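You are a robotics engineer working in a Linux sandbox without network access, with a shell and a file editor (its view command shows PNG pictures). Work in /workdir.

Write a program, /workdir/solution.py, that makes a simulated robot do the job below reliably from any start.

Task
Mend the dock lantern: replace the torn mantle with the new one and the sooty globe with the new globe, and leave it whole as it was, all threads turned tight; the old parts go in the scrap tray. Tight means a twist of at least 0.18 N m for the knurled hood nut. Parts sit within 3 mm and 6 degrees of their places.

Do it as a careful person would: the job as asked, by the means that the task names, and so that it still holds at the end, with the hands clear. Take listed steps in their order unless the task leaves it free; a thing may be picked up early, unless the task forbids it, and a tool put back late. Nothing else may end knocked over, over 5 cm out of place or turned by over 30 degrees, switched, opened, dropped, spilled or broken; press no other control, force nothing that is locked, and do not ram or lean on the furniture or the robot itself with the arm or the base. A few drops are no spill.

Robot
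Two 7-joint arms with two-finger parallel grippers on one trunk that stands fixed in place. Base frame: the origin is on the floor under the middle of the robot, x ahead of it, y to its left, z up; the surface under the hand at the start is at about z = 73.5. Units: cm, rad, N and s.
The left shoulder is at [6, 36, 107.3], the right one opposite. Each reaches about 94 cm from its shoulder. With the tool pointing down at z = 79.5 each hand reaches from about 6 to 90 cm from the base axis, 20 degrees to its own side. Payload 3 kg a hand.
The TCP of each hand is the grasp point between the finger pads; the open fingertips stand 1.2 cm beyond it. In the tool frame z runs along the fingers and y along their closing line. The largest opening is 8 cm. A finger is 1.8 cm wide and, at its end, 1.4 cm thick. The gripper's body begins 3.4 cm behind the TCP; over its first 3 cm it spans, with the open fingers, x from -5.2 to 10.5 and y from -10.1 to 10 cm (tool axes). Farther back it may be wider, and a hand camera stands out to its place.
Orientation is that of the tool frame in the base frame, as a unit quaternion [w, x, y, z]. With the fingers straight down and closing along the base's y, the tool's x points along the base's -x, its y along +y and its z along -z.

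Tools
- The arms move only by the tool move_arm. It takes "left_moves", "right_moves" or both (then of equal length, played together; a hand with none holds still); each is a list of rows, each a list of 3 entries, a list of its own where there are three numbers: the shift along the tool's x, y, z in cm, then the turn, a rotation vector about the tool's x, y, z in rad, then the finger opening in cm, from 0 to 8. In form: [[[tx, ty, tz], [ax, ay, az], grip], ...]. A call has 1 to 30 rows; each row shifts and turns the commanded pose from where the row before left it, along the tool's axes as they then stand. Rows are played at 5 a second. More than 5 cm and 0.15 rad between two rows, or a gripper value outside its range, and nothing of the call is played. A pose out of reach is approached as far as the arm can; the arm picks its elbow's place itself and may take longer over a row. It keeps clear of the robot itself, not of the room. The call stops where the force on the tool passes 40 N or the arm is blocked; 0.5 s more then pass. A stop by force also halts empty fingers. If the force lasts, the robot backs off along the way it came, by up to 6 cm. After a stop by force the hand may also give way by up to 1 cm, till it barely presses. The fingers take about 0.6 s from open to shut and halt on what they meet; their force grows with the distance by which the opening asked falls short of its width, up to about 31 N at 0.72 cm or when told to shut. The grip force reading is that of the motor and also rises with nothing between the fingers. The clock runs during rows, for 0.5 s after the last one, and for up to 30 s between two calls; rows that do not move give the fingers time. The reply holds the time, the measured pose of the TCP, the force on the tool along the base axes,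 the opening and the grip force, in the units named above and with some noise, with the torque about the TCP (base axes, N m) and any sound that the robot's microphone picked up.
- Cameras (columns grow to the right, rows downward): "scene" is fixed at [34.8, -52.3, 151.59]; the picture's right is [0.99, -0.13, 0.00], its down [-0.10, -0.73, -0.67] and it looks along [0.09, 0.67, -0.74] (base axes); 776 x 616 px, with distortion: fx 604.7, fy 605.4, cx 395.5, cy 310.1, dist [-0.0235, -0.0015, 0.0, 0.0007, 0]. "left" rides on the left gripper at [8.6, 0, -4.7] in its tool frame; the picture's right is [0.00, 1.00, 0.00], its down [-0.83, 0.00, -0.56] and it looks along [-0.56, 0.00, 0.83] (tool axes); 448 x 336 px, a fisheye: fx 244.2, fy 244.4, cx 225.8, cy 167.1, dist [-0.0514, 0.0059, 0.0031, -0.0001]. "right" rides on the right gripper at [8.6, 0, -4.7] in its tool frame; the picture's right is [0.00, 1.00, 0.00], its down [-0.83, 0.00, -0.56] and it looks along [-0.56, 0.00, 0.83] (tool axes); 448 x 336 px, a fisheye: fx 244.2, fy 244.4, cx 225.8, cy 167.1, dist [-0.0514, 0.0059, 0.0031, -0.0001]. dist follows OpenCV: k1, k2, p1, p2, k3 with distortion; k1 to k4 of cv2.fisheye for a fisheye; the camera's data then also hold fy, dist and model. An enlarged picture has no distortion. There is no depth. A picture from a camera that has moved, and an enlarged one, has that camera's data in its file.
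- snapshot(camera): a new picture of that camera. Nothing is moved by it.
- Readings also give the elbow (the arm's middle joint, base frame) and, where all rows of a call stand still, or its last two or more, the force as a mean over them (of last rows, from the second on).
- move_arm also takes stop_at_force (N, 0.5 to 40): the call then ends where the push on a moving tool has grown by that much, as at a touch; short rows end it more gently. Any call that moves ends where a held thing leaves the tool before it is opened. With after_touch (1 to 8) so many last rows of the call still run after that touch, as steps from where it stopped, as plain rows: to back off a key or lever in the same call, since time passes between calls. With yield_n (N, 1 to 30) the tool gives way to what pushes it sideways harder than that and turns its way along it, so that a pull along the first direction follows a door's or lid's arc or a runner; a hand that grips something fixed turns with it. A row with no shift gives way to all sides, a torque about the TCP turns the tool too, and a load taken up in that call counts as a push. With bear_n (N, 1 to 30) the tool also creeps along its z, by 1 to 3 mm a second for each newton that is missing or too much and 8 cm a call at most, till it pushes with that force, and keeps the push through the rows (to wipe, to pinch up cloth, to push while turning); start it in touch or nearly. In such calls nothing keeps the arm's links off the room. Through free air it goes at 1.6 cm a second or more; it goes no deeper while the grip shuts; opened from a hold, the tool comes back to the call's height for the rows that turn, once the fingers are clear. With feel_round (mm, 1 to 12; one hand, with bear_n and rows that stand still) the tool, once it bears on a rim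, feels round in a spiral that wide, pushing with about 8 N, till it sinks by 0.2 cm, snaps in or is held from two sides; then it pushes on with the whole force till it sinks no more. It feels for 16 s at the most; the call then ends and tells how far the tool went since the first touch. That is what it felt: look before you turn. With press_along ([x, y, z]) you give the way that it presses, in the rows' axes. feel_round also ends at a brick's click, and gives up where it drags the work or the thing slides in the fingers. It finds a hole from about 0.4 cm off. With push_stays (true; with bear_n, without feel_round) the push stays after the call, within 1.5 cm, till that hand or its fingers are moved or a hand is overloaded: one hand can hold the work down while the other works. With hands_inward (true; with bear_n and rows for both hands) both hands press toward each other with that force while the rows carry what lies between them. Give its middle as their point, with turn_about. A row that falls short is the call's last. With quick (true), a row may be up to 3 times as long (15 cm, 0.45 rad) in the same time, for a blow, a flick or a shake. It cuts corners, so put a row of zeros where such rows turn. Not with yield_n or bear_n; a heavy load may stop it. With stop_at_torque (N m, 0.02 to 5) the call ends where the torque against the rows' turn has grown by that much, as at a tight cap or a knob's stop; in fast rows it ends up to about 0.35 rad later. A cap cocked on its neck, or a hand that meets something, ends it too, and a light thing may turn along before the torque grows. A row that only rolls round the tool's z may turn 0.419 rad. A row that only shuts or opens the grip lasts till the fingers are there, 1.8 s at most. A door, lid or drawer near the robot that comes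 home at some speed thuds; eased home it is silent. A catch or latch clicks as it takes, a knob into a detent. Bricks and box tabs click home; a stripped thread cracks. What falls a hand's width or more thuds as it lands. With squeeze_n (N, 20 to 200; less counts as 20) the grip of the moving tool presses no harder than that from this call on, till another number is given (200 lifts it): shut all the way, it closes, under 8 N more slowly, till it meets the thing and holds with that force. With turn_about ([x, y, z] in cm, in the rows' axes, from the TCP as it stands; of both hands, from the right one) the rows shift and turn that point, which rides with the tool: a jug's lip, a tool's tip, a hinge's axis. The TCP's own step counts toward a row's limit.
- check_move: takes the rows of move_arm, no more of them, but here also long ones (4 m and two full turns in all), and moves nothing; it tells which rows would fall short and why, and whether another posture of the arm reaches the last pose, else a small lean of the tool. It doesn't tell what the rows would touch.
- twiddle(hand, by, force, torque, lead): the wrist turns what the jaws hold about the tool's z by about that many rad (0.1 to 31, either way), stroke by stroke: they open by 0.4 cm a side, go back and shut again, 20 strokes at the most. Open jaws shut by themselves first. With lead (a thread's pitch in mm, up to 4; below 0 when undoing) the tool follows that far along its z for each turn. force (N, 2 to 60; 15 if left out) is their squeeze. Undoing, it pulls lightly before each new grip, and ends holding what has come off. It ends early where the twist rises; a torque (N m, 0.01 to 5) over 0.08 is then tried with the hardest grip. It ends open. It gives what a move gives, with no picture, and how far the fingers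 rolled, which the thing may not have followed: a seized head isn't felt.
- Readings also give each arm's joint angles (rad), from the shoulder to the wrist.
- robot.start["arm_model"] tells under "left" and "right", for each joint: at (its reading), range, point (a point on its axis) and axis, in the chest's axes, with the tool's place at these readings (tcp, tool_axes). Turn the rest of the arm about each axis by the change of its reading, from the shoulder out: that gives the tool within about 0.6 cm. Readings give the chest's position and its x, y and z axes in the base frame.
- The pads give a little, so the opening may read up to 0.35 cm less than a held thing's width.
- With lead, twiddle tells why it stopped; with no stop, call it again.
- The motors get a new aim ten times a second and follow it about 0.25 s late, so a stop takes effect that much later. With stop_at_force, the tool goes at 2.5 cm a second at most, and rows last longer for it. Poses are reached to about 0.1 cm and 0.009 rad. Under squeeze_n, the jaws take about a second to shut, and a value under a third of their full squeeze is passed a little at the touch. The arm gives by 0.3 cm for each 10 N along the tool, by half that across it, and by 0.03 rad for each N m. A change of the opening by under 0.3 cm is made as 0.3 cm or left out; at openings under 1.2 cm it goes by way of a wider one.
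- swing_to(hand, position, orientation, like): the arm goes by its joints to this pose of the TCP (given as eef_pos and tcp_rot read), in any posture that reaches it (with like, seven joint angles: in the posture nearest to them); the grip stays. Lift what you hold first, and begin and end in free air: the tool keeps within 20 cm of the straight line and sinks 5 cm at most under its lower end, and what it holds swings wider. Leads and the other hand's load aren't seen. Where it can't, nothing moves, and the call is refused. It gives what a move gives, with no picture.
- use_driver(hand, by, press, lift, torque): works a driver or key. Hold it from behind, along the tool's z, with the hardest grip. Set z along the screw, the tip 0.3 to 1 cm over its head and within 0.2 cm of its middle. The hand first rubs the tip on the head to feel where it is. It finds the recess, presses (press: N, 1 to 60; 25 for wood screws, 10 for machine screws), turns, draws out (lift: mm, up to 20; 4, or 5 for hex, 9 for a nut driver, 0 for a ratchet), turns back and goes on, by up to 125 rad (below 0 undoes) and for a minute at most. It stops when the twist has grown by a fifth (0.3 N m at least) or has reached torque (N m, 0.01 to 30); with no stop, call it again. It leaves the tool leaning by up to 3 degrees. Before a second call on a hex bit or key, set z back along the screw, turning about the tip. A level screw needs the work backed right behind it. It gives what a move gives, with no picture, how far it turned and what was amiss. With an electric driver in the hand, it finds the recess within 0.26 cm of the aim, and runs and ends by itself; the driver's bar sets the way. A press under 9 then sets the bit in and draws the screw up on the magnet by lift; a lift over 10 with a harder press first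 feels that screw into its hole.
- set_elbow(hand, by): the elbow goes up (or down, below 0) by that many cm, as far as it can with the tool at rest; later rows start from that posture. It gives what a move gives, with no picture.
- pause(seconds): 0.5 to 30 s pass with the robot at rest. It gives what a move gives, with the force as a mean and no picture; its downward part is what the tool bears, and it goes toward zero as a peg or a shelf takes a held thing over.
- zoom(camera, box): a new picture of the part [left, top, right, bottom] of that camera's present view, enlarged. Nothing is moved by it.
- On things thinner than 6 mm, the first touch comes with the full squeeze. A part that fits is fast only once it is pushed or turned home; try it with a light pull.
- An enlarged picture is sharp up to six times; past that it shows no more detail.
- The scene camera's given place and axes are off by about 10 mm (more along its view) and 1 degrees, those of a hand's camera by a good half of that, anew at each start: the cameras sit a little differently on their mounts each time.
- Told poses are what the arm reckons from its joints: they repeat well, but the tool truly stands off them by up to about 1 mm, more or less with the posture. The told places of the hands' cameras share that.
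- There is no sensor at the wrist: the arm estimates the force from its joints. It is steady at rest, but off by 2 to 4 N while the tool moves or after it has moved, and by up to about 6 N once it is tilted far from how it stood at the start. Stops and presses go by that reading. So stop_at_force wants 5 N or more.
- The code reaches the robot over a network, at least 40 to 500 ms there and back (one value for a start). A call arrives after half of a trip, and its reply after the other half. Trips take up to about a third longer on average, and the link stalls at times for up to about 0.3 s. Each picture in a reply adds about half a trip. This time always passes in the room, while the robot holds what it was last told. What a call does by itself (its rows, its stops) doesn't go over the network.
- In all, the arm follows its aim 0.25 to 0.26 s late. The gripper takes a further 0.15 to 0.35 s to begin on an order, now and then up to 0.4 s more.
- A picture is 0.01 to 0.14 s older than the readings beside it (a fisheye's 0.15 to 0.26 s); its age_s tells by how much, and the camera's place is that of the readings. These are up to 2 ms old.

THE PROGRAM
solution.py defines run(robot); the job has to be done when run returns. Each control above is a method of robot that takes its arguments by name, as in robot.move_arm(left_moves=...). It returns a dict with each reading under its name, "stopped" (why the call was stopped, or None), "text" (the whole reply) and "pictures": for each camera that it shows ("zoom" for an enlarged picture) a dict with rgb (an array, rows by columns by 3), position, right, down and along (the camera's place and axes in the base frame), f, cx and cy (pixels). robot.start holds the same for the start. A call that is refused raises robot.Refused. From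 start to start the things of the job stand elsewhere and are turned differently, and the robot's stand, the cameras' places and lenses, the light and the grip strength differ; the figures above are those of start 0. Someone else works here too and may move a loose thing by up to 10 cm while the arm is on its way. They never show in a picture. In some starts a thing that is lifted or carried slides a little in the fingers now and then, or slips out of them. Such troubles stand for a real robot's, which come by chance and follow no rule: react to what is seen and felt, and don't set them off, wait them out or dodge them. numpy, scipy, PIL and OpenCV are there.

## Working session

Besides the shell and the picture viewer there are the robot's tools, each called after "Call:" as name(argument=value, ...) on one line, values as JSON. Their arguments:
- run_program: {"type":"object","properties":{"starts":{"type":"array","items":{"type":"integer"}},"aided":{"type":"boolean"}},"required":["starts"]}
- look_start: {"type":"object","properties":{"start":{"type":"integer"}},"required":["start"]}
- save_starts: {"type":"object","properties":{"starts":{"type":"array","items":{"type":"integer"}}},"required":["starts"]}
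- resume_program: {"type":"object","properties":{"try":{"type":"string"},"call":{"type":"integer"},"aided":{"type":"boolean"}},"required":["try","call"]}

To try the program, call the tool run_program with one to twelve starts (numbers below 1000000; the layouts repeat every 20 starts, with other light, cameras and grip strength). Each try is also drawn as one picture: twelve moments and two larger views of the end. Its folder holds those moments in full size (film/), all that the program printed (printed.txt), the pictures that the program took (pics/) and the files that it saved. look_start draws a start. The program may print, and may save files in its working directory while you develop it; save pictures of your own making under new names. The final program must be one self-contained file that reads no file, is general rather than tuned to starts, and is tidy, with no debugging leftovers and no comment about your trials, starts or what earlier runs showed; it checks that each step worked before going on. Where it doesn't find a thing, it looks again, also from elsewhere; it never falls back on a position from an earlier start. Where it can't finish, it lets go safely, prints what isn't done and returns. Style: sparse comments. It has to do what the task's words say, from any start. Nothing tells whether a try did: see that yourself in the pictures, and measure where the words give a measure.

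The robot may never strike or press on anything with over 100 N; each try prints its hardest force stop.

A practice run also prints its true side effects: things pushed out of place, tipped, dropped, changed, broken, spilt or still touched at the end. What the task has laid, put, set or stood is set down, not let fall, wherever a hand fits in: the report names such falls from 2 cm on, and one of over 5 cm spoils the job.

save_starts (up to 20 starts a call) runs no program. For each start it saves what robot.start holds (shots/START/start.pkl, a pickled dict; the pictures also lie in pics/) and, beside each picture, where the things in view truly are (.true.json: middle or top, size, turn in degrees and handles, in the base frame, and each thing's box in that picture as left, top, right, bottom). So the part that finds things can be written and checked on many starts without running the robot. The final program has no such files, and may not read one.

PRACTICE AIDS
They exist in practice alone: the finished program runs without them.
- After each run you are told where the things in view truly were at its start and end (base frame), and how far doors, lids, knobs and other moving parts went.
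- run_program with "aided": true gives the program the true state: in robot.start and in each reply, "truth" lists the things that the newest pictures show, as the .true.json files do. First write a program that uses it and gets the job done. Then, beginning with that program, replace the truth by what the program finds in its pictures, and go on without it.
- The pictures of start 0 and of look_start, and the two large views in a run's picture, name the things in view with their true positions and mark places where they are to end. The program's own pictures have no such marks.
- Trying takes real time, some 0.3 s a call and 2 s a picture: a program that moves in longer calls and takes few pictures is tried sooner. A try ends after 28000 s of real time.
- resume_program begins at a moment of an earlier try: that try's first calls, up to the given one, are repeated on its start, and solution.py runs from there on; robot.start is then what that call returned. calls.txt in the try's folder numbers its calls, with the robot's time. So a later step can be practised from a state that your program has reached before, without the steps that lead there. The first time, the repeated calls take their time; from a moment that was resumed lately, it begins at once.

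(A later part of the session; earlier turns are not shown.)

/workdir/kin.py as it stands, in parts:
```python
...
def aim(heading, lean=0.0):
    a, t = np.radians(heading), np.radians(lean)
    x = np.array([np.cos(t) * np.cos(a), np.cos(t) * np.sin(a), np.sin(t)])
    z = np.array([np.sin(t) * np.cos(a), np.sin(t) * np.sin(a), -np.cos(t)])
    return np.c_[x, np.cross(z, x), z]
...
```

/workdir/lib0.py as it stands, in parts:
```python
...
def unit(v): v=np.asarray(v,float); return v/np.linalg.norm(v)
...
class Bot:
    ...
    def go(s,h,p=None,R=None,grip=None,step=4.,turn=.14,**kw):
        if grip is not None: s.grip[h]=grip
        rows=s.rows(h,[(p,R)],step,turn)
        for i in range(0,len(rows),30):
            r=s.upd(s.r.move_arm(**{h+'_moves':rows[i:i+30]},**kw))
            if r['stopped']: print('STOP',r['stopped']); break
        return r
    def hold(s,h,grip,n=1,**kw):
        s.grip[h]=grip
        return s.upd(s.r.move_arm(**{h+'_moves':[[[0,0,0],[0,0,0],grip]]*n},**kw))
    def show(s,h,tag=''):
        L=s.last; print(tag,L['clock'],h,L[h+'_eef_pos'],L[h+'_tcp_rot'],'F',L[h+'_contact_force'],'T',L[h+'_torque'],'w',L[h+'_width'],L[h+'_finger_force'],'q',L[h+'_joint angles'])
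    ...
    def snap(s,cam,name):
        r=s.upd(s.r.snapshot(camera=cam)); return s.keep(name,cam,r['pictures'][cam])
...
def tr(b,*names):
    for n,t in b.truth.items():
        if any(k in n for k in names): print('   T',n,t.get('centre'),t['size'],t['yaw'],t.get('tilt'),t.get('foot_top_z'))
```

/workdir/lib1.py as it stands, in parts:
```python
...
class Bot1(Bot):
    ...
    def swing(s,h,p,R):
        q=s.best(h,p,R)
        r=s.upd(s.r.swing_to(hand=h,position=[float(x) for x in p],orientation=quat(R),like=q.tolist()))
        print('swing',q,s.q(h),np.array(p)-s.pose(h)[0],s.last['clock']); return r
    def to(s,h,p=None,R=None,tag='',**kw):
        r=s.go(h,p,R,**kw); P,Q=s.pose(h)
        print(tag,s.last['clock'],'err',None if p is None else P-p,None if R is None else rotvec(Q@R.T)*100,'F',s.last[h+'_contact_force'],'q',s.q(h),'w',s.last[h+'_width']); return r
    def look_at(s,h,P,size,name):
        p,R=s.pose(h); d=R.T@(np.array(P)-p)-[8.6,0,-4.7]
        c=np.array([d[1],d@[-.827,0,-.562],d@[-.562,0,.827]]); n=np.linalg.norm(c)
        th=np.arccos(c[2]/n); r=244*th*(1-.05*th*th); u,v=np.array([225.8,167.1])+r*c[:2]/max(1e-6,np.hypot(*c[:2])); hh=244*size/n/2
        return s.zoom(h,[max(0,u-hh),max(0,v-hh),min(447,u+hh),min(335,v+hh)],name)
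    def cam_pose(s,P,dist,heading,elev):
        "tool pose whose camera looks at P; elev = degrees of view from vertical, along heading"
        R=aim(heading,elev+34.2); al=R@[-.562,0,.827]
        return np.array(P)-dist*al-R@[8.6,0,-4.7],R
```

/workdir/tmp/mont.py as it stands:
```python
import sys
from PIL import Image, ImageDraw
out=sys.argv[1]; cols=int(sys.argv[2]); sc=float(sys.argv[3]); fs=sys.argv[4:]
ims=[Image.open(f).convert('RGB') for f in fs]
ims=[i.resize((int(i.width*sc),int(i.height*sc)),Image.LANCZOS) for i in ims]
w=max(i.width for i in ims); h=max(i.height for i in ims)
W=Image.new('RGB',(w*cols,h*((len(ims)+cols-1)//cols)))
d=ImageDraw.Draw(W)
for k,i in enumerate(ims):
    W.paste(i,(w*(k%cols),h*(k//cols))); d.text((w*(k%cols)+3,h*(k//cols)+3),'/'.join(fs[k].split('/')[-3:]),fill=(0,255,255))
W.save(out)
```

Call:
run_program(starts=[4], aided=true)

```text
start 4: the program ran to its end; ended at 73 s after 25 calls; force stops 0; side effects: dock nut is still touched; picture: runs/007_start4/film.png
truly, at the start (base frame, cm): dock lantern middle [49.6, 4.2, 84.7], turned -83.0 degrees; new mantle middle [62.7, 26.4, 77.2], turned 35.0 degrees; new globe middle [52.6, 34.3, 78.4], turned 53.0 degrees; lantern hood middle [49.6, 4.2, 92.5], turned -83.0 degrees; knurled hood nut middle [49.6, 4.2, 95.7], turned -83.0 degrees; sooty globe middle [49.6, 4.2, 87.2], turned -83.0 degrees; dock scrap top [60.3, -22.0, 73.9], turned -63.0 degrees; lantern spares board middle [58.0, 34.7, 74.9], turned -98.0 degrees; scrap tray middle [60.3, -22.0, 75.0], turned -63.0 degrees; lantern leaflet middle [88.4, 3.9, 86.8], turned -82.0 degrees
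truly, at the end (base frame, cm): dock lantern middle [49.6, 4.2, 84.7], turned -83.0 degrees; new mantle middle [62.7, 26.4, 77.2], turned 35.0 degrees; new globe middle [52.6, 34.3, 78.4], turned 53.0 degrees; lantern hood middle [49.6, 4.1, 92.5], turned -83.0 degrees; knurled hood nut middle [49.7, 4.2, 99.6], turned 154.0 degrees; sooty globe middle [49.6, 4.1, 87.2], turned -83.0 degrees; dock scrap top [60.3, -22.0, 73.9], turned -63.0 degrees; scrap tray middle [60.3, -22.0, 75.0], turned -63.0 degrees; lantern spares board middle [58.0, 34.7, 74.9], turned -98.0 degrees; lantern leaflet middle [88.4, 3.9, 86.8], turned -82.0 degrees
1, -0.016, 0.864, 1.33]
turned 30.1 right [49.54, 4.2, 96.33] [0.001, 0.972, 0.235, 0.0] F [-0.7, -0.6, 1.4] T [0.1, -0.08, 0.09] w 2.7 31.6 q [0.253, 0.291, 0.517, 2.023, -0.188, 0.873, -2.744]
back 33.3 right [49.58, 4.24, 96.35] [-0.003, 0.285, 0.959, -0.001] F [-2.0, 0.2, 1.9] T [0.0, -0.21, 0.09] w 3.7 0.1 q [0.691, 0.258, 0.056, 2.019, -0.014, 0.867, 1.332]
turned 36.8 right [49.54, 4.16, 96.44] [0.001, 0.973, 0.232, -0.001] F [-1.2, 0.6, 1.0] T [-0.15, -0.32, 0.22] w 2.7 30.8 q [0.25, 0.291, 0.52, 2.021, -0.187, 0.878, -2.737]
back 39.9 right [49.67, 4.13, 96.49] [0.0, 0.284, 0.959, -0.001] F [-0.4, -0.5, 2.4] T [0.2, -0.16, 0.04] w 3.7 0.0 q [0.744, 0.255, 0.0, 2.021, 0.0, 0.869, 1.321]
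turned 43.3 right [49.53, 4.19, 96.56] [0.0, 0.972, 0.236, -0.002] F [-3.6, -3.3, 3.1] T [0.03, -0.18, -0.06] w 2.7 31.4 q [0.251, 0.288, 0.518, 2.019, -0.18, 0.881, -2.751]
back 46.4 right [49.57, 4.2, 96.57] [0.0, 0.287, 0.958, 0.0] F [0.0, -0.1, 0.9] T [-0.06, -0.09, 0.12] w 3.7 0.0 q [0.688, 0.251, 0.059, 2.025, -0.021, 0.866, 1.339]
turned 49.9 right [49.54, 4.17, 96.66] [0.001, 0.973, 0.233, -0.001] F [0.1, -0.8, 1.0] T [0.14, -0.27, 0.02] w 2.7 31.3 q [0.264, 0.286, 0.506, 2.019, -0.178, 0.881, -2.745]
back 52.9 right [49.57, 4.23, 96.67] [0.0, 0.283, 0.959, 0.001] F [0.0, -0.7, 1.2] T [0.08, 0.0, 0.01] w 3.7 0.1 q [0.691, 0.251, 0.058, 2.023, -0.017, 0.867, 1.33]
turned 56.4 right [49.56, 4.19, 96.74] [0.002, 0.973, 0.232, 0.0] F [-0.2, -0.6, 0.7] T [0.0, -0.13, -0.04] w 2.7 31.0 q [0.269, 0.283, 0.501, 2.018, -0.178, 0.883, -2.744]
back 59.5 right [49.61, 4.18, 96.74] [-0.002, 0.283, 0.959, -0.001] F [-0.2, -0.6, 1.9] T [0.06, -0.14, 0.1] w 3.7 0.0 q [0.691, 0.251, 0.054, 2.018, -0.014, 0.876, 1.328]
turned 62.9 right [49.54, 4.17, 96.88] [0.0, 0.972, 0.234, 0.0] F [-0.2, -1.4, 1.3] T [-0.01, -0.33, -0.12] w 2.7 30.9 q [0.26, 0.281, 0.508, 2.019, -0.175, 0.883, -2.751]
back 66.2 right [49.57, 4.19, 96.87] [-0.001, 0.282, 0.959, 0.0] F [0.2, 0.8, 1.6] T [-0.08, 0.1, 0.12] w 3.7 0.1 q [0.684, 0.25, 0.063, 2.019, -0.017, 0.874, 1.33]
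turned 69.6 right [49.54, 4.2, 96.93] [0.002, 0.972, 0.233, -0.002] F [-1.9, 0.7, 1.4] T [-0.12, -0.27, -0.1] w 2.7 31.0 q [0.272, 0.281, 0.497, 2.012, -0.171, 0.892, -2.751]
 72.3 err [ 0.03 -0.02  0.01] None F [0.0, 0.7, 0.5] q [ 0.26  0.24  0.51  1.99 -0.14  0.96 -2.77] w 2.7
   T dock lantern [49.6, 4.2, 84.7] [11.7, 11.6, 22.4] -83.0 0 [73.5, 95.9]
   T knurled hood nut [49.7, 4.2, 99.6] [2.8, 2.8, 2.2] 154.0 0 [98.4, 100.7]
```

```bash
cd /workdir; head -14 runs/007_start4/printed.txt; tail -2 runs/007_start4/calls.txt
```

```text
swing [ 0.76  0.16 -0.01  1.94  0.    1.04  1.31] [ 0.69  0.17  0.06  1.94 -0.01  1.04  1.31] [-0.01 -0.01  0.05] 4.1
 5.8 err [0.03 0.03 0.04] [ 0.41 -0.74  0.48] F [-0.5, 0.1, 1.3] q [ 0.69  0.26  0.06  2.03 -0.02  0.84  1.32] w 4.0
 6.6 err [0.04 0.04 0.07] [-0.27  0.5  -0.73] F [-0.1, 1.3, 0.8] q [ 0.69  0.27  0.06  2.02 -0.02  0.86  1.33] w 4.0
turned 9.9 right [49.53, 4.17, 95.98] [0.001, 0.972, 0.234, -0.001] F [-3.3, -0.9, 1.4] T [0.04, -0.14, 0.11] w 2.7 30.6 q [0.243, 0.298, 0.529, 2.025, -0.197, 0.869, -2.737]
back 13.2 right [49.56, 4.24, 96.05] [-0.003, 0.287, 0.958, 0.0] F [-0.5, 1.4, 3.0] T [-0.14, -0.22, -0.03] w 3.7 0.0 q [0.691, 0.262, 0.056, 2.023, -0.014, 0.86, 1.335]
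turned 16.6 right [49.56, 4.19, 96.14] [0.001, 0.973, 0.232, -0.001] F [-0.4, -0.3, 0.5] T [-0.02, -0.23, 0.23] w 2.7 30.7 q [0.246, 0.297, 0.525, 2.021, -0.194, 0.873, -2.731]
back 19.9 right [49.59, 4.26, 96.13] [0.0, 0.286, 0.958, 0.0] F [-1.0, -0.9, 0.9] T [0.12, -0.02, -0.03] w 3.7 0.1 q [0.691, 0.26, 0.056, 2.023, -0.021, 0.859, 1.34]
turned 23.3 right [49.55, 4.16, 96.22] [0.0, 0.972, 0.237, -0.002] F [-2.3, -0.1, 0.4] T [-0.04, -0.04, 0.1] w 2.7 31.3 q [0.243, 0.297, 0.527, 2.021, -0.188, 0.874, -2.747]
back 26.6 right [49.57, 4.28, 96.29] [-0.002, 0.283, 0.959, 0.0] F [-0.6, -0.2, 1.3] T [-0.04, -0.25, -0.13] w 3.7 0.0 q [0.689, 0.258, 0.059, 2.021, -0.016, 0.864, 1.33]
turned 30.1 right [49.54, 4.2, 96.33] [0.001, 0.972, 0.235, 0.0] F [-0.7, -0.6, 1.4] T [0.1, -0.08, 0.09] w 2.7 31.6 q [0.253, 0.291, 0.517, 2.023, -0.188, 0.873, -2.744]
back 33.3 right [49.58, 4.24, 96.35] [-0.003, 0.285, 0.959, -0.001] F [-2.0, 0.2, 1.9] T [0.0, -0.21, 0.09] w 3.7 0.1 q [0.691, 0.258, 0.056, 2.019, -0.014, 0.867, 1.332]
turned 36.8 right [49.54, 4.16, 96.44] [0.001, 0.973, 0.232, -0.001] F [-1.2, 0.6, 1.0] T [-0.15, -0.32, 0.22] w 2.7 30.8 q [0.25, 0.291, 0.52, 2.021, -0.187, 0.878, -2.737]
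back 39.9 right [49.67, 4.13, 96.49] [0.0, 0.284, 0.959, -0.001] F [-0.4, -0.5, 2.4] T [0.2, -0.16, 0.04] w 3.7 0.0 q [0.744, 0.255, 0.0, 2.021, 0.0, 0.869, 1.321]
turned 43.3 right [49.53, 4.19, 96.56] [0.0, 0.972, 0.236, -0.002] F [-3.6, -3.3, 3.1] T [0.03, -0.18, -0.06] w 2.7 31.4 q [0.251, 0.288, 0.518, 2.019, -0.18, 0.881, -2.751]
24 72.3 s move_arm
25 72.5 s zoom
```

```bash
cd /workdir; cat > solution.py <<'E'
import sys; sys.path.insert(0,'/workdir')
from lib1 import *
def run(robot):
    b=Bot1(robot); h='right'; b.grip[h]=0
    c=np.array([49.6,4.17,0]); Z=np.array([0,0,1.])
    def hd(a,b_,p,lean=0):
        for x in np.linspace(a,b_,int(abs(a-b_)/80)+2)[1:]: b.go(h,p,aim(x,lean))
    b.go(h,c+101*Z); hd(390,200,c+101*Z)
    b.hold(h,0,2)
    b.look_at(h,c+95.5*Z,3,'rod0')
    p,R=b.cam_pose(c+97*Z,22,-100,85); b.swing('left',p+[0,5,12],R); b.to('left',p,R); b.hold('left',8,2)
    b.look_at('left',c+98*Z,9,'nutside'); b.look_at('left',c+93*Z,14,'hoodside'); b.look_at('left',c+81*Z,18,'baseside')
    N=np.array([47,-13,0])
    b.go(h,N+101*Z); b.to(h,N+77*Z)
    b.to(h,N+74*Z,step=.3,stop_at_force=5,tag='nut down'); 
    b.hold(h,5); b.go(h,N+82*Z); b.hold(h,5,2); b.look_at(h,N+74.5*Z,6,'nuttable'); tr(b,'nut')
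    b.go(h,N+102*Z,grip=6.2); b.go(h,c+102*Z); b.to(h,c+93.9*Z,step=2)
    for i in range(3):
        b.hold(h,6.2,2); b.show(h); b.to(h,c+93.9*Z,aim(200))
    b.hold(h,0); b.to(h,c+103*Z,step=1.5); b.hold(h,0,2); b.snap(h,'hoodheld')
    b.look_at('left',c+101*Z,14,'hoodunder')
    H=np.array([68,-4,0])
    b.go(h,H+103*Z); b.go(h,H+78.5*Z); b.to(h,H+74*Z,step=.3,stop_at_force=5,tag='hood down')
    b.hold(h,6.2); b.go(h,H+104*Z); 
    p,R=b.cam_pose(c+91*Z,16,130,16); b.to(h,p,R); b.hold(h,6,2); b.look_at(h,c+91*Z,11,'top0'); b.look_at(h,c+92*Z,5,'top1'); tr(b,'hood','head','torn','sooty')
    b.to(h,c+[0,-8,100],aim(110,48),grip=4)
    b.to(h,c+[0,0,93.5]-aim(110,48)[:,2]*[5,5,0],aim(110,48)); b.to(h,c+[0,0,93.5],step=2);  b.hold(h,4,2); b.snap(h,'head0')
    b.to(h,c+[0,0,91.45],step=1,stop_at_force=6,tag='head'); b.hold(h,0); b.show(h)
    b.look_at(h,c+91*Z,6,'head1'); b.look_at('left',c+93*Z,12,'head2')
    b.to(h,c+[0,0,99.5],step=.5,stop_at_force=8); b.hold(h,0,2);  b.look_at(h,c+99*Z,6,'head3');b.look_at('left',c+97.5*Z,7,'head4'); tr(b,'head','dock lan')
E
```

```text
(no output)
```

Call:
resume_program(try="007_start4", call=25, aided=true)

```text
start 4: the program crashed; ended at 82 s after 7 calls; force stops 0; side effects: dock nut is still touched; picture: runs/008_start4/film.png
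truly, at the start (base frame, cm): dock lantern middle [49.6, 4.2, 84.7], turned -83.0 degrees; new mantle middle [62.7, 26.4, 77.2], turned 35.0 degrees; new globe middle [52.6, 34.3, 78.4], turned 53.0 degrees; lantern hood middle [49.6, 4.2, 92.5], turned -83.0 degrees; knurled hood nut middle [49.6, 4.2, 95.7], turned -83.0 degrees; sooty globe middle [49.6, 4.2, 87.2], turned -83.0 degrees; dock scrap top [60.3, -22.0, 73.9], turned -63.0 degrees; lantern spares board middle [58.0, 34.7, 74.9], turned -98.0 degrees; scrap tray middle [60.3, -22.0, 75.0], turned -63.0 degrees; lantern leaflet middle [88.4, 3.9, 86.8], turned -82.0 degrees
truly, at the end (base frame, cm): dock lantern middle [49.6, 4.2, 84.7], turned -83.0 degrees; new mantle middle [62.7, 26.4, 77.2], turned 35.0 degrees; new globe middle [52.6, 34.3, 78.4], turned 53.0 degrees; lantern hood middle [49.6, 4.1, 92.5], turned -83.0 degrees; knurled hood nut middle [49.7, 4.2, 100.6], turned -32.0 degrees; sooty globe middle [49.6, 4.1, 87.2], turned -83.0 degrees; dock scrap top [60.3, -22.0, 73.9], turned -63.0 degrees; scrap tray middle [60.3, -22.0, 75.0], turned -63.0 degrees; lantern spares board middle [58.0, 34.7, 74.9], turned -98.0 degrees; lantern leaflet middle [88.4, 3.9, 86.8], turned -82.0 degrees
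Traceback (most recent call last):
  File "solution.py", line 11, in run
    p,R=b.cam_pose(c+97*Z,22,-100,85); b.swing('left',p+[0,5,12],R); b.to('left',p,R); b.hold('left',8,2)
                                       ~~~~~~~^^^^^^^^^^^^^^^^^^^^^
  File "/workdir/lib1.py", line 19, in swing
    r=s.upd(s.r.swing_to(hand=h,position=[float(x) for x in p],orientation=quat(R),like=q.tolist()))
            ~~~~~~~~~~~~^^^^^^^^^^^^^^^^^^^^^^^^^^^^^^^^^^^^^^^^^^^^^^^^^^^^^^^^^^^^^^^^^^^^^^^^^^^
Refused: it found no way there; nothing moved
```

```bash
cd /workdir/runs/008_start4; head -16 printed.txt; tail -2 calls.txt; python3 ../../tmp/mont.py ../../tmp/m.png 5 0.9 rod0.png nutside.png hoodside.png baseside.png nuttable.png hoodheld.png hoodunder.png top0.png top1.png head0.png head1.png head2.png head3.png head4.png
```

```text
Traceback (most recent call last):
  File "solution.py", line 11, in run
    p,R=b.cam_pose(c+97*Z,22,-100,85); b.swing('left',p+[0,5,12],R); b.to('left',p,R); b.hold('left',8,2)
                                       ~~~~~~~^^^^^^^^^^^^^^^^^^^^^
  File "/workdir/lib1.py", line 19, in swing
    r=s.upd(s.r.swing_to(hand=h,position=[float(x) for x in p],orientation=quat(R),like=q.tolist()))
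            ~~~~~~~~~~~~^^^^^^^^^^^^^^^^^^^^^^^^^^^^^^^^^^^^^^^^^^^^^^^^^^^^^^^^^^^^^^^^^^^^^^^^^^^
30 81.4 s move_arm
31 81.5 s zoomTraceback (most recent call last):
  File "/workdir/runs/008_start4/../../tmp/mont.py", line 4, in <module>
    ims=[Image.open(f).convert('RGB') for f in fs]
         ~~~~~~~~~~^^^
    fp = builtins.open(filename, "rb")
FileNotFoundError: [Errno 2] No such file or directory: 'nutside.png'
```

View /workdir/tmp/m.png

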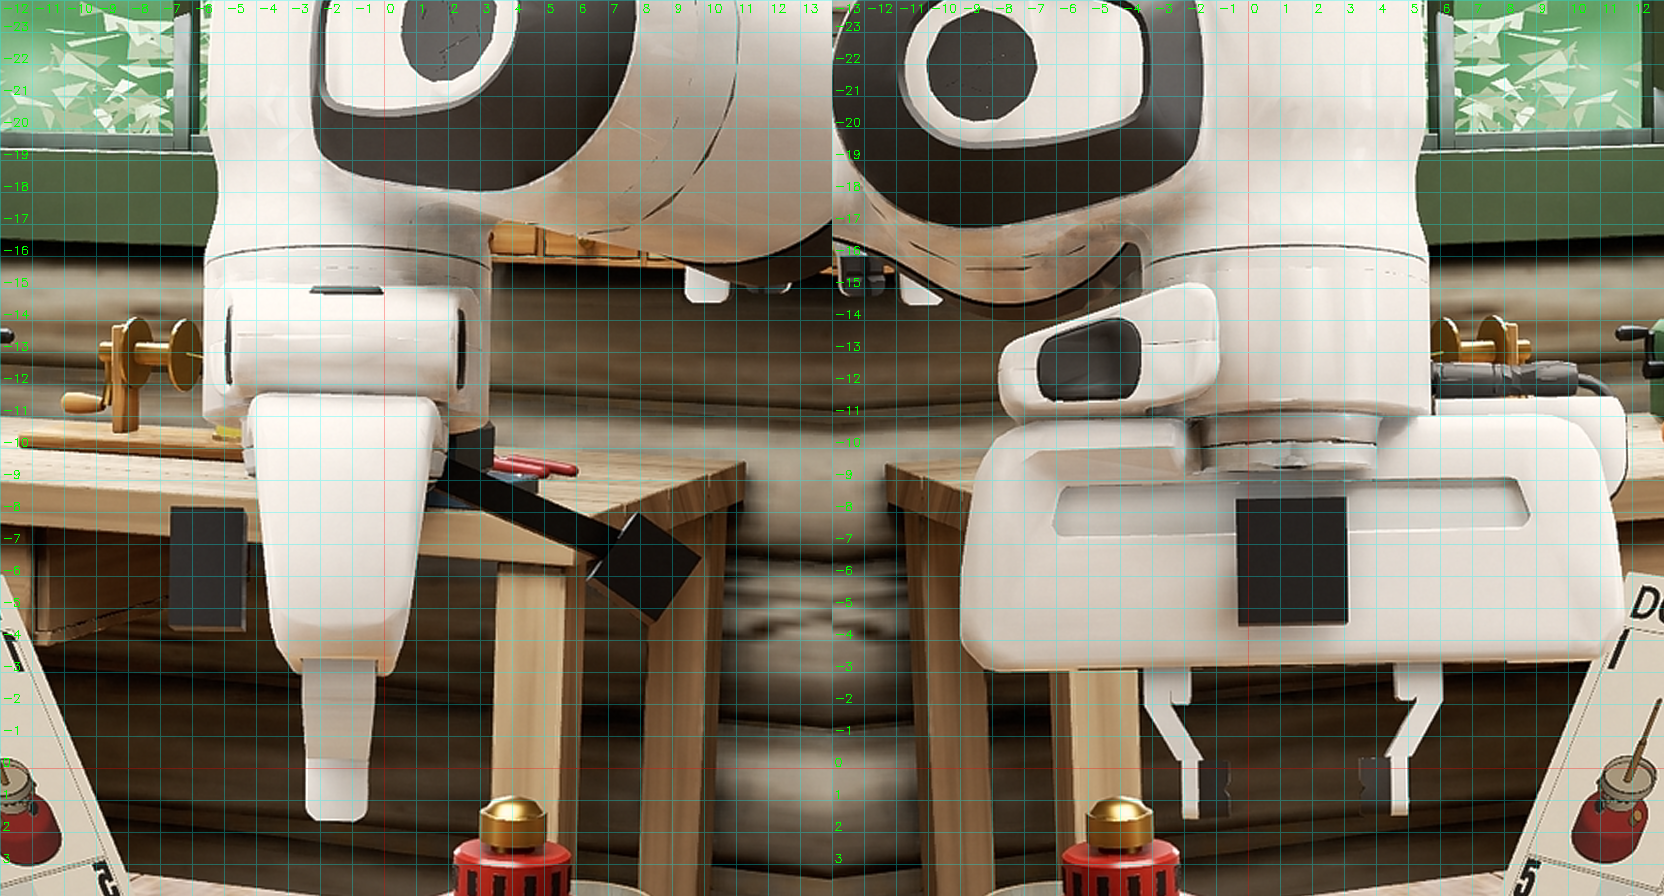

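```bash
cd /workdir; python3 - <<'E'
s=open('lib1.py').read()
s=s.replace("R=aim(heading,elev+34.2);","R=aim(heading,elev+34.2) if elev<30 else aim(heading+180,34.2-elev);")
open('lib1.py','w').write(s)
s=open('solution.py').read()
s=s.replace("b.cam_pose(c+97*Z,22,-100,85)","b.cam_pose(c+95*Z,24,-90,88)")
open('solution.py','w').write(s)
E
```

```text
(no output)
```

Call:
resume_program(try="007_start4", call=25, aided=true)

```text
start 4: the program ran to its end; ended at 143 s after 55 calls; force stops 0; side effects: dock burner is still touched; picture: runs/009_start4/film.png
truly, at the start (base frame, cm): dock lantern middle [49.6, 4.2, 84.7], turned -83.0 degrees; new mantle middle [62.7, 26.4, 77.2], turned 35.0 degrees; new globe middle [52.6, 34.3, 78.4], turned 53.0 degrees; lantern hood middle [49.6, 4.2, 92.5], turned -83.0 degrees; knurled hood nut middle [49.6, 4.2, 95.7], turned -83.0 degrees; sooty globe middle [49.6, 4.2, 87.2], turned -83.0 degrees; dock scrap top [60.3, -22.0, 73.9], turned -63.0 degrees; lantern spares board middle [58.0, 34.7, 74.9], turned -98.0 degrees; scrap tray middle [60.3, -22.0, 75.0], turned -63.0 degrees; lantern leaflet middle [88.4, 3.9, 86.8], turned -82.0 degrees
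truly, at the end (base frame, cm): dock lantern middle [49.6, 4.2, 84.7], turned -83.0 degrees; new mantle middle [62.7, 26.4, 77.2], turned 35.0 degrees; new globe middle [52.6, 34.3, 78.4], turned 53.0 degrees; burner head middle [49.7, 4.1, 98.4], turned -84.0 degrees; lantern hood middle [68.0, -4.1, 75.6], turned -84.0 degrees; knurled hood nut middle [47.0, -13.0, 74.6], turned -33.0 degrees; torn mantle middle [49.6, 4.1, 86.0], turned -83.0 degrees; sooty globe middle [49.6, 4.1, 87.2], turned -83.0 degrees; dock scrap top [60.6, -22.3, 73.9], turned -62.0 degrees; lantern spares board middle [58.0, 34.7, 74.9], turned -98.0 degrees; scrap tray middle [60.6, -22.3, 75.0], turned -62.0 degrees; lantern leaflet middle [88.4, 3.9, 86.8], turned -82.0 degrees
, 0.03] w 6.2 0.1 q [0.539, 0.302, 0.213, 2.035, -0.091, 0.813, 0.461]
 105.7 err [-0.03  0.03  0.02] [-0.39 -0.07  0.49] F [0.9, 0.3, 2.0] q [ 0.54  0.3   0.21  2.04 -0.09  0.81  0.45] w 6.2
 106.8 right [49.58, 4.19, 93.92] [0.0, -0.176, 0.984, -0.002] F [0.8, 0.5, 2.0] T [-0.05, 0.1, 0.15] w 6.2 0.1 q [0.539, 0.3, 0.215, 2.039, -0.093, 0.813, 0.454]
 107.6 err [-0.04  0.   -0.07] [ 0.46 -0.32 -0.33] F [0.9, -0.1, 1.6] q [ 0.54  0.3   0.21  2.05 -0.09  0.8   0.46] w 6.2
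 108.7 right [49.56, 4.17, 93.83] [0.002, -0.172, 0.985, 0.002] F [0.8, -0.1, 1.7] T [-0.13, -0.09, 0.05] w 6.2 0.1 q [0.538, 0.298, 0.215, 2.046, -0.086, 0.799, 0.457]
 109.5 err [0.05 0.01 0.03] [0.13 0.43 0.06] F [1.4, -0.2, 2.3] q [ 0.54  0.3   0.22  2.04 -0.08  0.81  0.45] w 6.2
 113.4 err [0.04 0.   0.04] None F [-0.9, 0.2, -1.2] q [ 0.52  0.18  0.23  1.95 -0.04  1.02  0.42] w 4.67
STOP stopped in row 8 (right hand): the force on the tool changed by as much as was asked; the commanded pose now lies on the row's line, as far along as the tool got
hood down 121.3 err [ 0.13 -0.03  2.96] None F [-0.9, -1.0, -0.4] q [ 0.39  0.88  0.1   1.54 -0.11  0.72  0.18] w 4.65
 127.5 err [ 0.09  0.03 -0.  ] [-0.4   0.37 -0.07] F [-1.3, 1.7, -1.8] q [0.24 0.42 0.2  1.86 0.79 1.28 0.9 ] w 6.15
   T lantern hood [68.0, -4.1, 75.6] [12.2, 12.2, 4.2] -84.0 0 [73.5, 77.7]
   T knurled hood nut [47.0, -13.0, 74.6] [2.8, 2.8, 2.2] -33.0 0 [73.5, 75.7]
   T sooty globe [49.6, 4.1, 87.2] [8.2, 8.2, 8.0] -83.0 0 [83.2, 91.2]
   T torn mantle [49.6, 4.1, 86.0] [3.3, 3.3, 5.7] -83.0 0 [83.2, 88.9]
   T burner head [49.6, 4.1, 90.3] [3.2, 3.2, 2.2] -83.0 0 [89.2, 91.3]
 130.6 err [ 0.02  0.   -0.07] [ 0.12  0.23 -0.45] F [1.2, 1.7, -0.8] q [0.23 0.1  0.19 2.24 1.02 1.03 0.99] w 3.95
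 131.7 err [-0.04  0.03  0.08] [-0.24 -0.36  0.76] F [-0.9, 1.3, -0.6] q [0.28 0.3  0.23 2.14 1.06 0.9  0.94] w 3.95
 132.7 err [ 0.12  0.01 -0.06] None F [-0.9, 0.5, -0.8] q [0.33 0.32 0.27 2.12 1.09 0.85 0.97] w 3.95
head 135.6 err [0.01 0.06 0.01] None F [-1.6, 2.8, -0.1] q [0.33 0.36 0.27 2.12 1.11 0.82 0.93] w 3.95
 136.8 right [49.61, 4.23, 91.45] [-0.332, 0.522, 0.751, 0.232] F [-1.4, 2.9, -0.4] T [-0.19, -0.21, 0.0] w 3.02 31.1 q [0.326, 0.361, 0.271, 2.121, 1.107, 0.822, 0.932]
 141.6 err [ 0.04 -0.02  0.07] None F [-0.1, 1.9, -2.1] q [0.32 0.21 0.26 2.12 1.03 0.93 1.08] w 3.02
   T dock lantern [49.6, 4.2, 84.7] [11.7, 11.6, 22.4] -83.0 0 [73.5, 95.9]
   T burner head [49.7, 4.1, 98.4] [3.2, 3.2, 2.2] -84.0 0 [97.3, 99.4]
```

```bash
cd /workdir/runs/009_start4; head -16 printed.txt; tail -2 calls.txt; rm ../../tmp/m.png; python3 ../../tmp/mont.py ../../tmp/m.png 5 0.9 rod0.png nutside.png hoodside.png baseside.png nuttable.png hoodheld.png hoodunder.png top0.png top1.png head0.png head1.png head2.png head3.png head4.png
```

```text
swing [-0.03 -0.3  -0.03  2.4   0.97  1.31 -2.05] [-0.02 -0.3  -0.05  2.4   0.97  1.3  -2.04] [ 0.04 -0.01  0.  ] 85.0
 86.5 err [ 0.05 -0.04 -0.  ] [-0.03  0.06  0.13] F [1.8, 0.0, 1.1] q [ 0.07 -0.1   0.02  2.5   1.17  1.06 -2.27] w 8.0
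 92.1 err [0.02 0.01 0.02] None F [-1.4, -0.7, 1.0] q [ 0.46  0.42  0.04  2.46 -0.08  0.26  0.23] w 2.7
STOP stopped in row 10 (right hand): the force on the tool changed by as much as was asked; the commanded pose now lies on the row's line, as far along as the tool got
nut down 94.7 err [-0.07 -0.01  1.  ] None F [-1.3, -0.5, 1.1] q [ 0.47  0.48  0.03  2.44 -0.09  0.21  0.23] w 2.7
   T knurled hood nut [47.0, -13.0, 74.6] [2.8, 2.8, 2.2] -33.0 0 [73.5, 75.7]
 103.8 err [ 0.12  0.01 -0.01] None F [0.2, -0.3, 2.2] q [ 0.54  0.3   0.21  2.04 -0.09  0.81  0.46] w 6.2
 104.8 right [49.71, 4.17, 93.92] [0.0, -0.172, 0.985, -0.002] F [0.3, -0.4, 2.1] T [0.01, 0.08, 0.03] w 6.2 0.1 q [0.539, 0.302, 0.213, 2.035, -0.091, 0.813, 0.461]
 105.7 err [-0.03  0.03  0.02] [-0.39 -0.07  0.49] F [0.9, 0.3, 2.0] q [ 0.54  0.3   0.21  2.04 -0.09  0.81  0.45] w 6.2
 106.8 right [49.58, 4.19, 93.92] [0.0, -0.176, 0.984, -0.002] F [0.8, 0.5, 2.0] T [-0.05, 0.1, 0.15] w 6.2 0.1 q [0.539, 0.3, 0.215, 2.039, -0.093, 0.813, 0.454]
 107.6 err [-0.04  0.   -0.07] [ 0.46 -0.32 -0.33] F [0.9, -0.1, 1.6] q [ 0.54  0.3   0.21  2.05 -0.09  0.8   0.46] w 6.2
 108.7 right [49.56, 4.17, 93.83] [0.002, -0.172, 0.985, 0.002] F [0.8, -0.1, 1.7] T [-0.13, -0.09, 0.05] w 6.2 0.1 q [0.538, 0.298, 0.215, 2.046, -0.086, 0.799, 0.457]
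 109.5 err [0.05 0.01 0.03] [0.13 0.43 0.06] F [1.4, -0.2, 2.3] q [ 0.54  0.3   0.22  2.04 -0.08  0.81  0.45] w 6.2
 113.4 err [0.04 0.   0.04] None F [-0.9, 0.2, -1.2] q [ 0.52  0.18  0.23  1.95 -0.04  1.02  0.42] w 4.67
STOP stopped in row 8 (right hand): the force on the tool changed by as much as was asked; the commanded pose now lies on the row's line, as far along as the tool got
hood down 121.3 err [ 0.13 -0.03  2.96] None F [-0.9, -1.0, -0.4] q [ 0.39  0.88  0.1   1.54 -0.11  0.72  0.18] w 4.65
79 142.9 s zoom
80 143.2 s zoom
```

View /workdir/tmp/m.png

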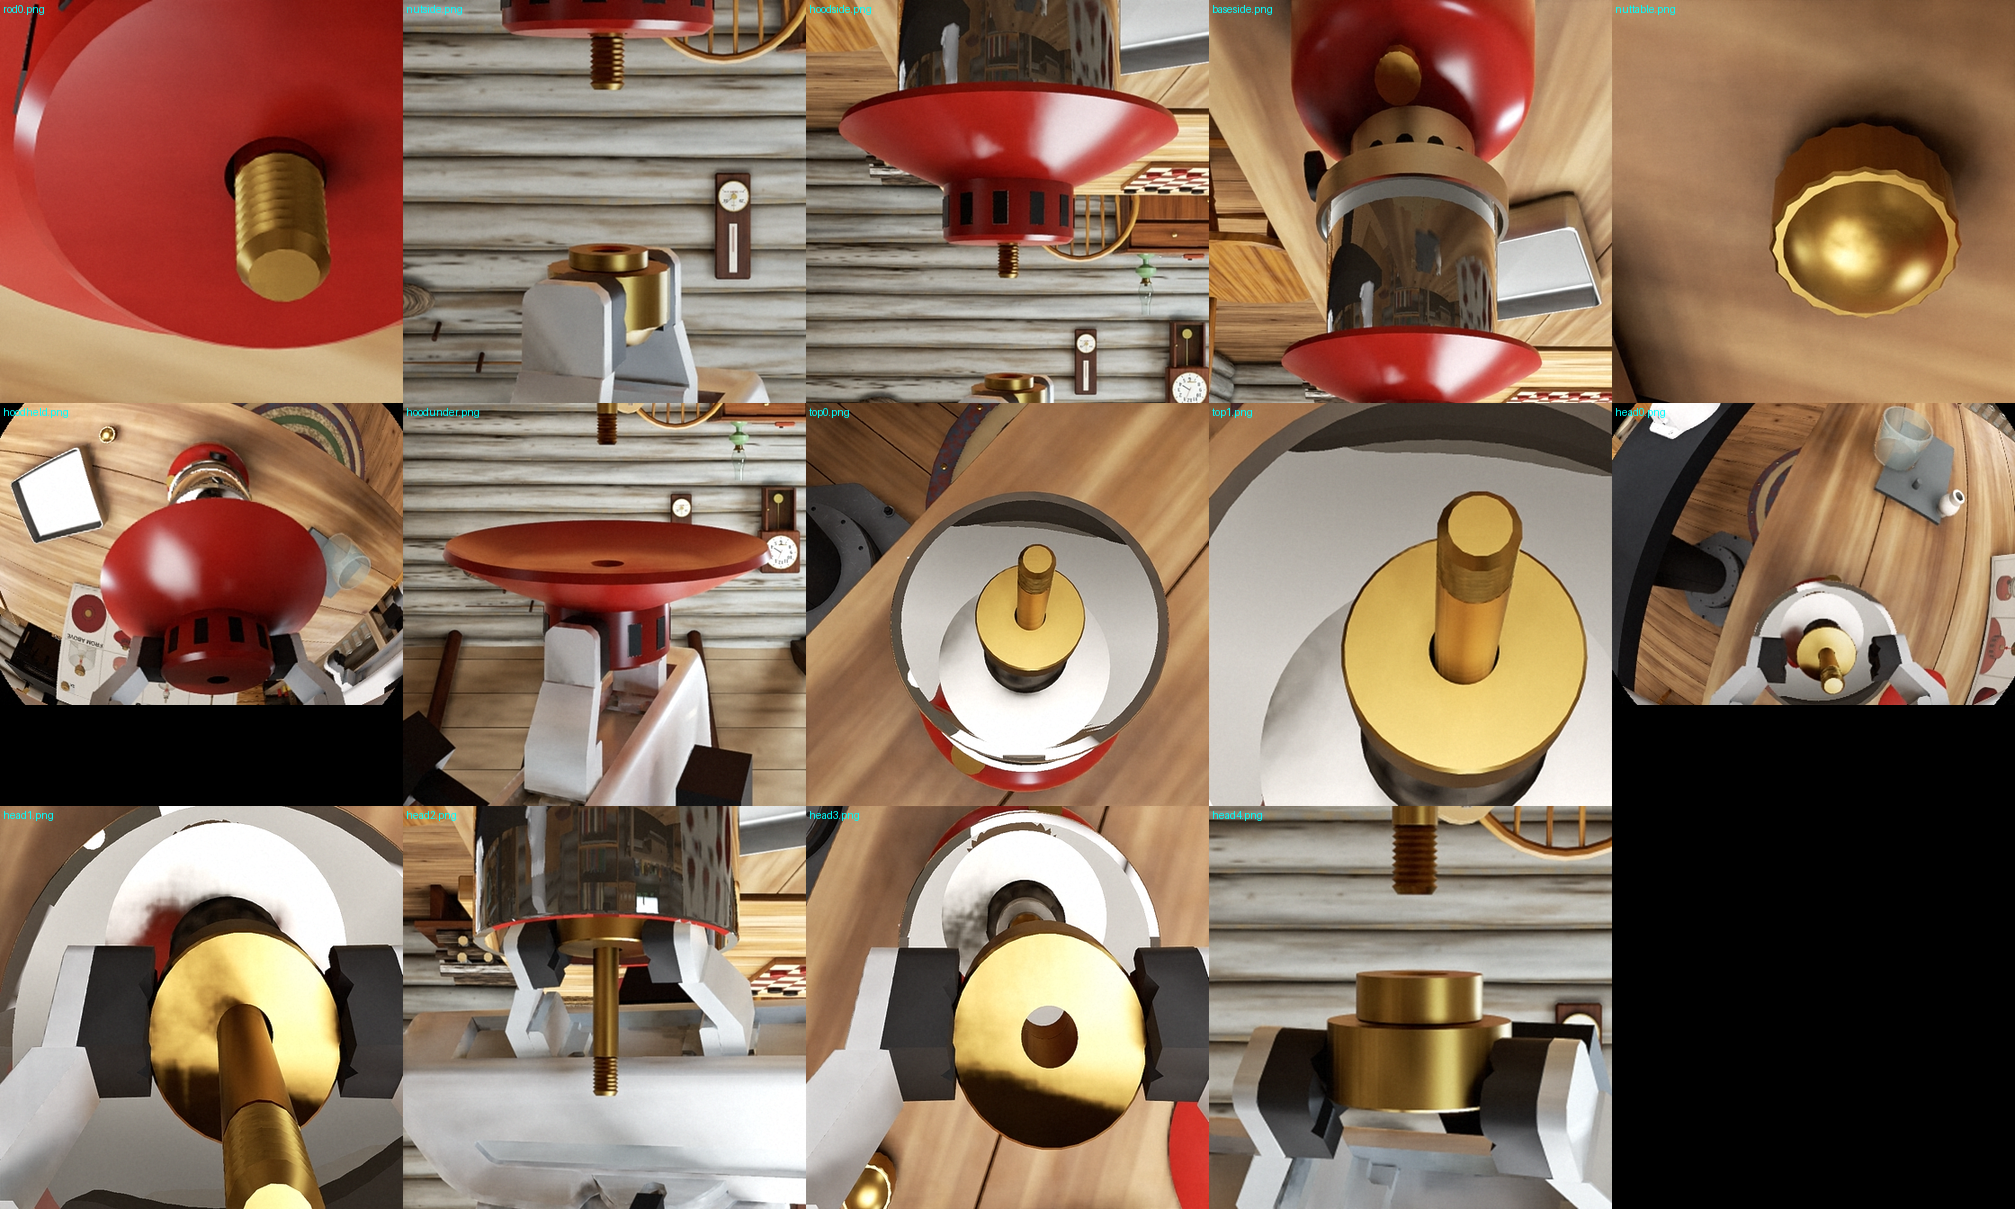

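```bash
cd /workdir; cat > solution.py <<'E'
import sys; sys.path.insert(0,'/workdir')
from lib1 import *
def run(robot):
    b=Bot1(robot); h='right'; b.grip[h]=0
    c=np.array([49.6,4.15,0]); Z=np.array([0,0,1.])
    N=np.array([48,-30,0]); R=aim(110,48)
    b.go(h,N+99.5*Z); b.go(h,N+77.5*Z); b.to(h,N+75*Z,step=.3,stop_at_force=5,tag='head down'); b.hold(h,4.5); b.go(h,N+82*Z); b.hold(h,4.5,2); b.look_at(h,N+75*Z,7,'headtable'); tr(b,'head')
    R=aim(110,45); G=c+3.95*R[:,1]-.18*unit(R[:,0]*[1,1,0])
    b.go(h,N+100*Z,R); b.go(h,G+100*Z,grip=1.6); b.to(h,G+93*Z); b.hold(h,1.6,2); b.snap(h,'globe0')
    b.to(h,G+90.7*Z,step=1,stop_at_force=6); b.hold(h,0); b.show(h); b.snap(h,'globe1'); b.look_at('left',c+91*Z,16,'globe2'); tr(b,'sooty','dock lan')
    b.to(h,G+104.5*Z,step=1.5); b.hold(h,0,2); b.look_at('left',c+100*Z,16,'globe3'); b.look_at('left',c+87*Z,10,'torn0'); tr(b,'sooty')
    t=np.array([60.6,-22.3,0]); a=np.radians(-62); u=np.array([np.cos(a),np.sin(a),0])
    G2=G-c+t-4.5*u
    b.go(h,G2+104.5*Z); b.go(h,G2+82.5*Z); b.to(h,G2+80.5*Z,step=.3,stop_at_force=5,tag='globe down'); tr(b,'sooty')
    b.hold(h,1.6); b.go(h,G2+100*Z); 
    R=aim(110,52); f=unit(R[:,0]*[1,1,0]); M=c-.2*f
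    b.go(h,M-5*f+100*Z,R,grip=4); b.to(h,M-5*f+91.5*Z); b.hold(h,4,2); b.look_at(h,c+88*Z,12,'torn1'); b.to(h,M+89.1*Z,step=1.5); b.hold(h,0,squeeze_n=20); b.show(h);b.look_at('left',c+88*Z,10,'torn2');b.look_at(h,c+88*Z,7,'torn3')
    b.to(h,M+103*Z,step=1,stop_at_force=8); b.hold(h,0,2); b.look_at('left',c+100*Z,9,'torn4'); b.look_at('left',c+89*Z,16,'bare'); b.look_at(h,c+102*Z,7,'torn5'); tr(b,'torn')
    M2=M-c+t+5.5*u
    b.go(h,M2+103*Z); b.go(h,M2+81*Z); b.to(h,M2+79*Z,step=.3,stop_at_force=5,tag='mantle down'); b.hold(h,4); b.go(h,M2+100*Z); b.look_at(h,t+76*Z,25,'tray'); tr(b,'torn','sooty','scrap tray')
E
```

```text
(no output)
```

Call:
resume_program(try="009_start4", call=80, aided=true)

```text
start 4: the program ran to its end; ended at 206 s after 44 calls; force stops 0; side effects: none; picture: runs/010_start4/film.png
truly, at the start (base frame, cm): dock lantern middle [49.6, 4.2, 84.7], turned -83.0 degrees; new mantle middle [62.7, 26.4, 77.2], turned 35.0 degrees; new globe middle [52.6, 34.3, 78.4], turned 53.0 degrees; lantern hood middle [49.6, 4.2, 92.5], turned -83.0 degrees; knurled hood nut middle [49.6, 4.2, 95.7], turned -83.0 degrees; sooty globe middle [49.6, 4.2, 87.2], turned -83.0 degrees; dock scrap top [60.3, -22.0, 73.9], turned -63.0 degrees; lantern spares board middle [58.0, 34.7, 74.9], turned -98.0 degrees; scrap tray middle [60.3, -22.0, 75.0], turned -63.0 degrees; lantern leaflet middle [88.4, 3.9, 86.8], turned -82.0 degrees
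truly, at the end (base frame, cm): dock lantern middle [49.6, 4.2, 84.7], turned -83.0 degrees; new mantle middle [62.7, 26.4, 77.2], turned 35.0 degrees; new globe middle [52.6, 34.3, 78.4], turned 53.0 degrees; burner head middle [48.0, -30.2, 74.6], turned -93.0 degrees; lantern hood middle [68.0, -4.1, 75.6], turned -84.0 degrees; knurled hood nut middle [47.0, -13.0, 74.6], turned -33.0 degrees; torn mantle middle [63.2, -27.3, 76.7], turned -86.0 degrees; sooty globe middle [58.7, -18.3, 77.9], turned -84.0 degrees; dock scrap top [60.6, -22.3, 73.9], turned -62.0 degrees; scrap tray middle [60.6, -22.3, 75.0], turned -62.0 degrees; lantern spares board middle [58.0, 34.7, 74.9], turned -98.0 degrees; lantern leaflet middle [88.4, 3.9, 86.8], turned -82.0 degrees
STOP stopped in row 7 (right hand): the force on the tool changed by as much as was asked; the commanded pose now lies on the row's line, as far along as the tool got
head down 151.2 err [-0.07 -0.05  1.03] None F [0.3, 1.3, -1.7] q [-0.07  0.54 -0.03  2.29  0.93  1.01  0.32] w 2.92
   T burner head [48.0, -30.2, 74.6] [3.2, 3.2, 2.2] -93.0 0 [73.5, 75.6]
 160.8 err [ 0.05  0.04 -0.01] None F [-1.1, 2.1, -0.2] q [0.32 0.42 0.27 1.99 0.97 0.83 1.07] w 1.62
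 164.5 err [-0.09  0.02  0.13] None F [1.5, 2.1, -1.7] q [0.32 0.46 0.27 1.99 0.99 0.8  1.03] w 1.62
 165.7 right [53.28, 5.35, 90.81] [-0.314, 0.531, 0.756, 0.22] F [1.7, 1.8, -1.6] T [0.07, 0.05, 0.45] w 0.45 30.4 q [0.321, 0.456, 0.274, 1.99, 0.991, 0.803, 1.031]
   T dock lantern [49.6, 4.2, 84.7] [11.7, 11.6, 22.4] -83.0 0 [73.5, 95.9]
   T sooty globe [49.7, 4.2, 87.2] [8.2, 8.2, 8.0] -84.0 0 [83.2, 91.2]
 169.1 err [ 0.09 -0.06  0.06] None F [-0.9, -1.1, -2.1] q [0.31 0.23 0.26 1.96 0.89 0.99 1.26] w 0.45
   T sooty globe [49.8, 4.2, 100.9] [8.2, 8.2, 8.0] -84.0 0 [96.9, 104.9]
STOP stopped in row 6 (right hand): the force on the tool changed by as much as was asked; the commanded pose now lies on the row's line, as far along as the tool got
globe down 176.5 err [ 0.04 -0.01  1.02] None F [0.8, 2.2, -2.1] q [0.05 0.66 0.1  1.87 0.86 1.02 0.74] w 0.45
   T sooty globe [58.7, -18.3, 77.9] [8.2, 8.2, 8.0] -84.0 0 [73.9, 81.9]
 182.3 err [ 0.05 -0.04 -0.03] None F [-1.5, 2.0, -0.9] q [0.21 0.36 0.26 2.14 1.12 0.94 0.84] w 3.95
 185.2 err [ 0.07  0.04 -0.06] None F [-1.3, 2.0, -1.3] q [0.27 0.43 0.31 2.1  1.18 0.84 0.83] w 3.95
 186.8 right [49.69, 4.01, 89.03] [-0.361, 0.515, 0.736, 0.251] F [-1.3, 1.9, -1.3] T [0.11, -0.03, 0.09] w 2.05 18.0 q [0.271, 0.433, 0.307, 2.105, 1.178, 0.845, 0.831]
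 193.8 err [0.03 0.04 0.05] None F [-1.1, 1.5, -1.3] q [0.25 0.16 0.3  2.11 1.07 1.01 1.09] w 2.05
   T torn mantle [49.7, 4.1, 100.1] [3.3, 3.3, 5.7] -86.0 0 [97.2, 102.9]
STOP stopped in row 6 (right hand): the force on the tool changed by as much as was asked; the commanded pose now lies on the row's line, as far along as the tool got
mantle down 202.2 err [-0.01 -0.05  0.75] None F [-0.8, 1.3, -1.3] q [-0.1   0.76  0.03  1.76  0.83  1.25  0.61] w 2.05
   T sooty globe [58.7, -18.3, 77.9] [8.2, 8.2, 8.0] -84.0 0 [73.9, 81.9]
   T scrap tray [60.6, -22.3, 75.0] [20.0, 15.0, 3.0] -62.0 0 [73.5, 76.5]
   T torn mantle [63.2, -27.3, 76.7] [3.3, 3.3, 5.7] -86.0 0 [73.9, 79.6]
```

```bash
cd /workdir/runs/010_start4; head -12 printed.txt; tail -1 calls.txt; rm ../../tmp/m.png; python3 ../../tmp/mont.py ../../tmp/m.png 5 0.9 headtable.png globe?.png torn?.png bare.png tray.png
```

```text
STOP stopped in row 7 (right hand): the force on the tool changed by as much as was asked; the commanded pose now lies on the row's line, as far along as the tool got
head down 151.2 err [-0.07 -0.05  1.03] None F [0.3, 1.3, -1.7] q [-0.07  0.54 -0.03  2.29  0.93  1.01  0.32] w 2.92
   T burner head [48.0, -30.2, 74.6] [3.2, 3.2, 2.2] -93.0 0 [73.5, 75.6]
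 160.8 err [ 0.05  0.04 -0.01] None F [-1.1, 2.1, -0.2] q [0.32 0.42 0.27 1.99 0.97 0.83 1.07] w 1.62
 164.5 err [-0.09  0.02  0.13] None F [1.5, 2.1, -1.7] q [0.32 0.46 0.27 1.99 0.99 0.8  1.03] w 1.62
 165.7 right [53.28, 5.35, 90.81] [-0.314, 0.531, 0.756, 0.22] F [1.7, 1.8, -1.6] T [0.07, 0.05, 0.45] w 0.45 30.4 q [0.321, 0.456, 0.274, 1.99, 0.991, 0.803, 1.031]
   T dock lantern [49.6, 4.2, 84.7] [11.7, 11.6, 22.4] -83.0 0 [73.5, 95.9]
   T sooty globe [49.7, 4.2, 87.2] [8.2, 8.2, 8.0] -84.0 0 [83.2, 91.2]
 169.1 err [ 0.09 -0.06  0.06] None F [-0.9, -1.1, -2.1] q [0.31 0.23 0.26 1.96 0.89 0.99 1.26] w 0.45
   T sooty globe [49.8, 4.2, 100.9] [8.2, 8.2, 8.0] -84.0 0 [96.9, 104.9]
STOP stopped in row 6 (right hand): the force on the tool changed by as much as was asked; the commanded pose now lies on the row's line, as far along as the tool got
globe down 176.5 err [ 0.04 -0.01  1.02] None F [0.8, 2.2, -2.1] q [0.05 0.66 0.1  1.87 0.86 1.02 0.74] w 0.45
124 205.4 s zoom
```

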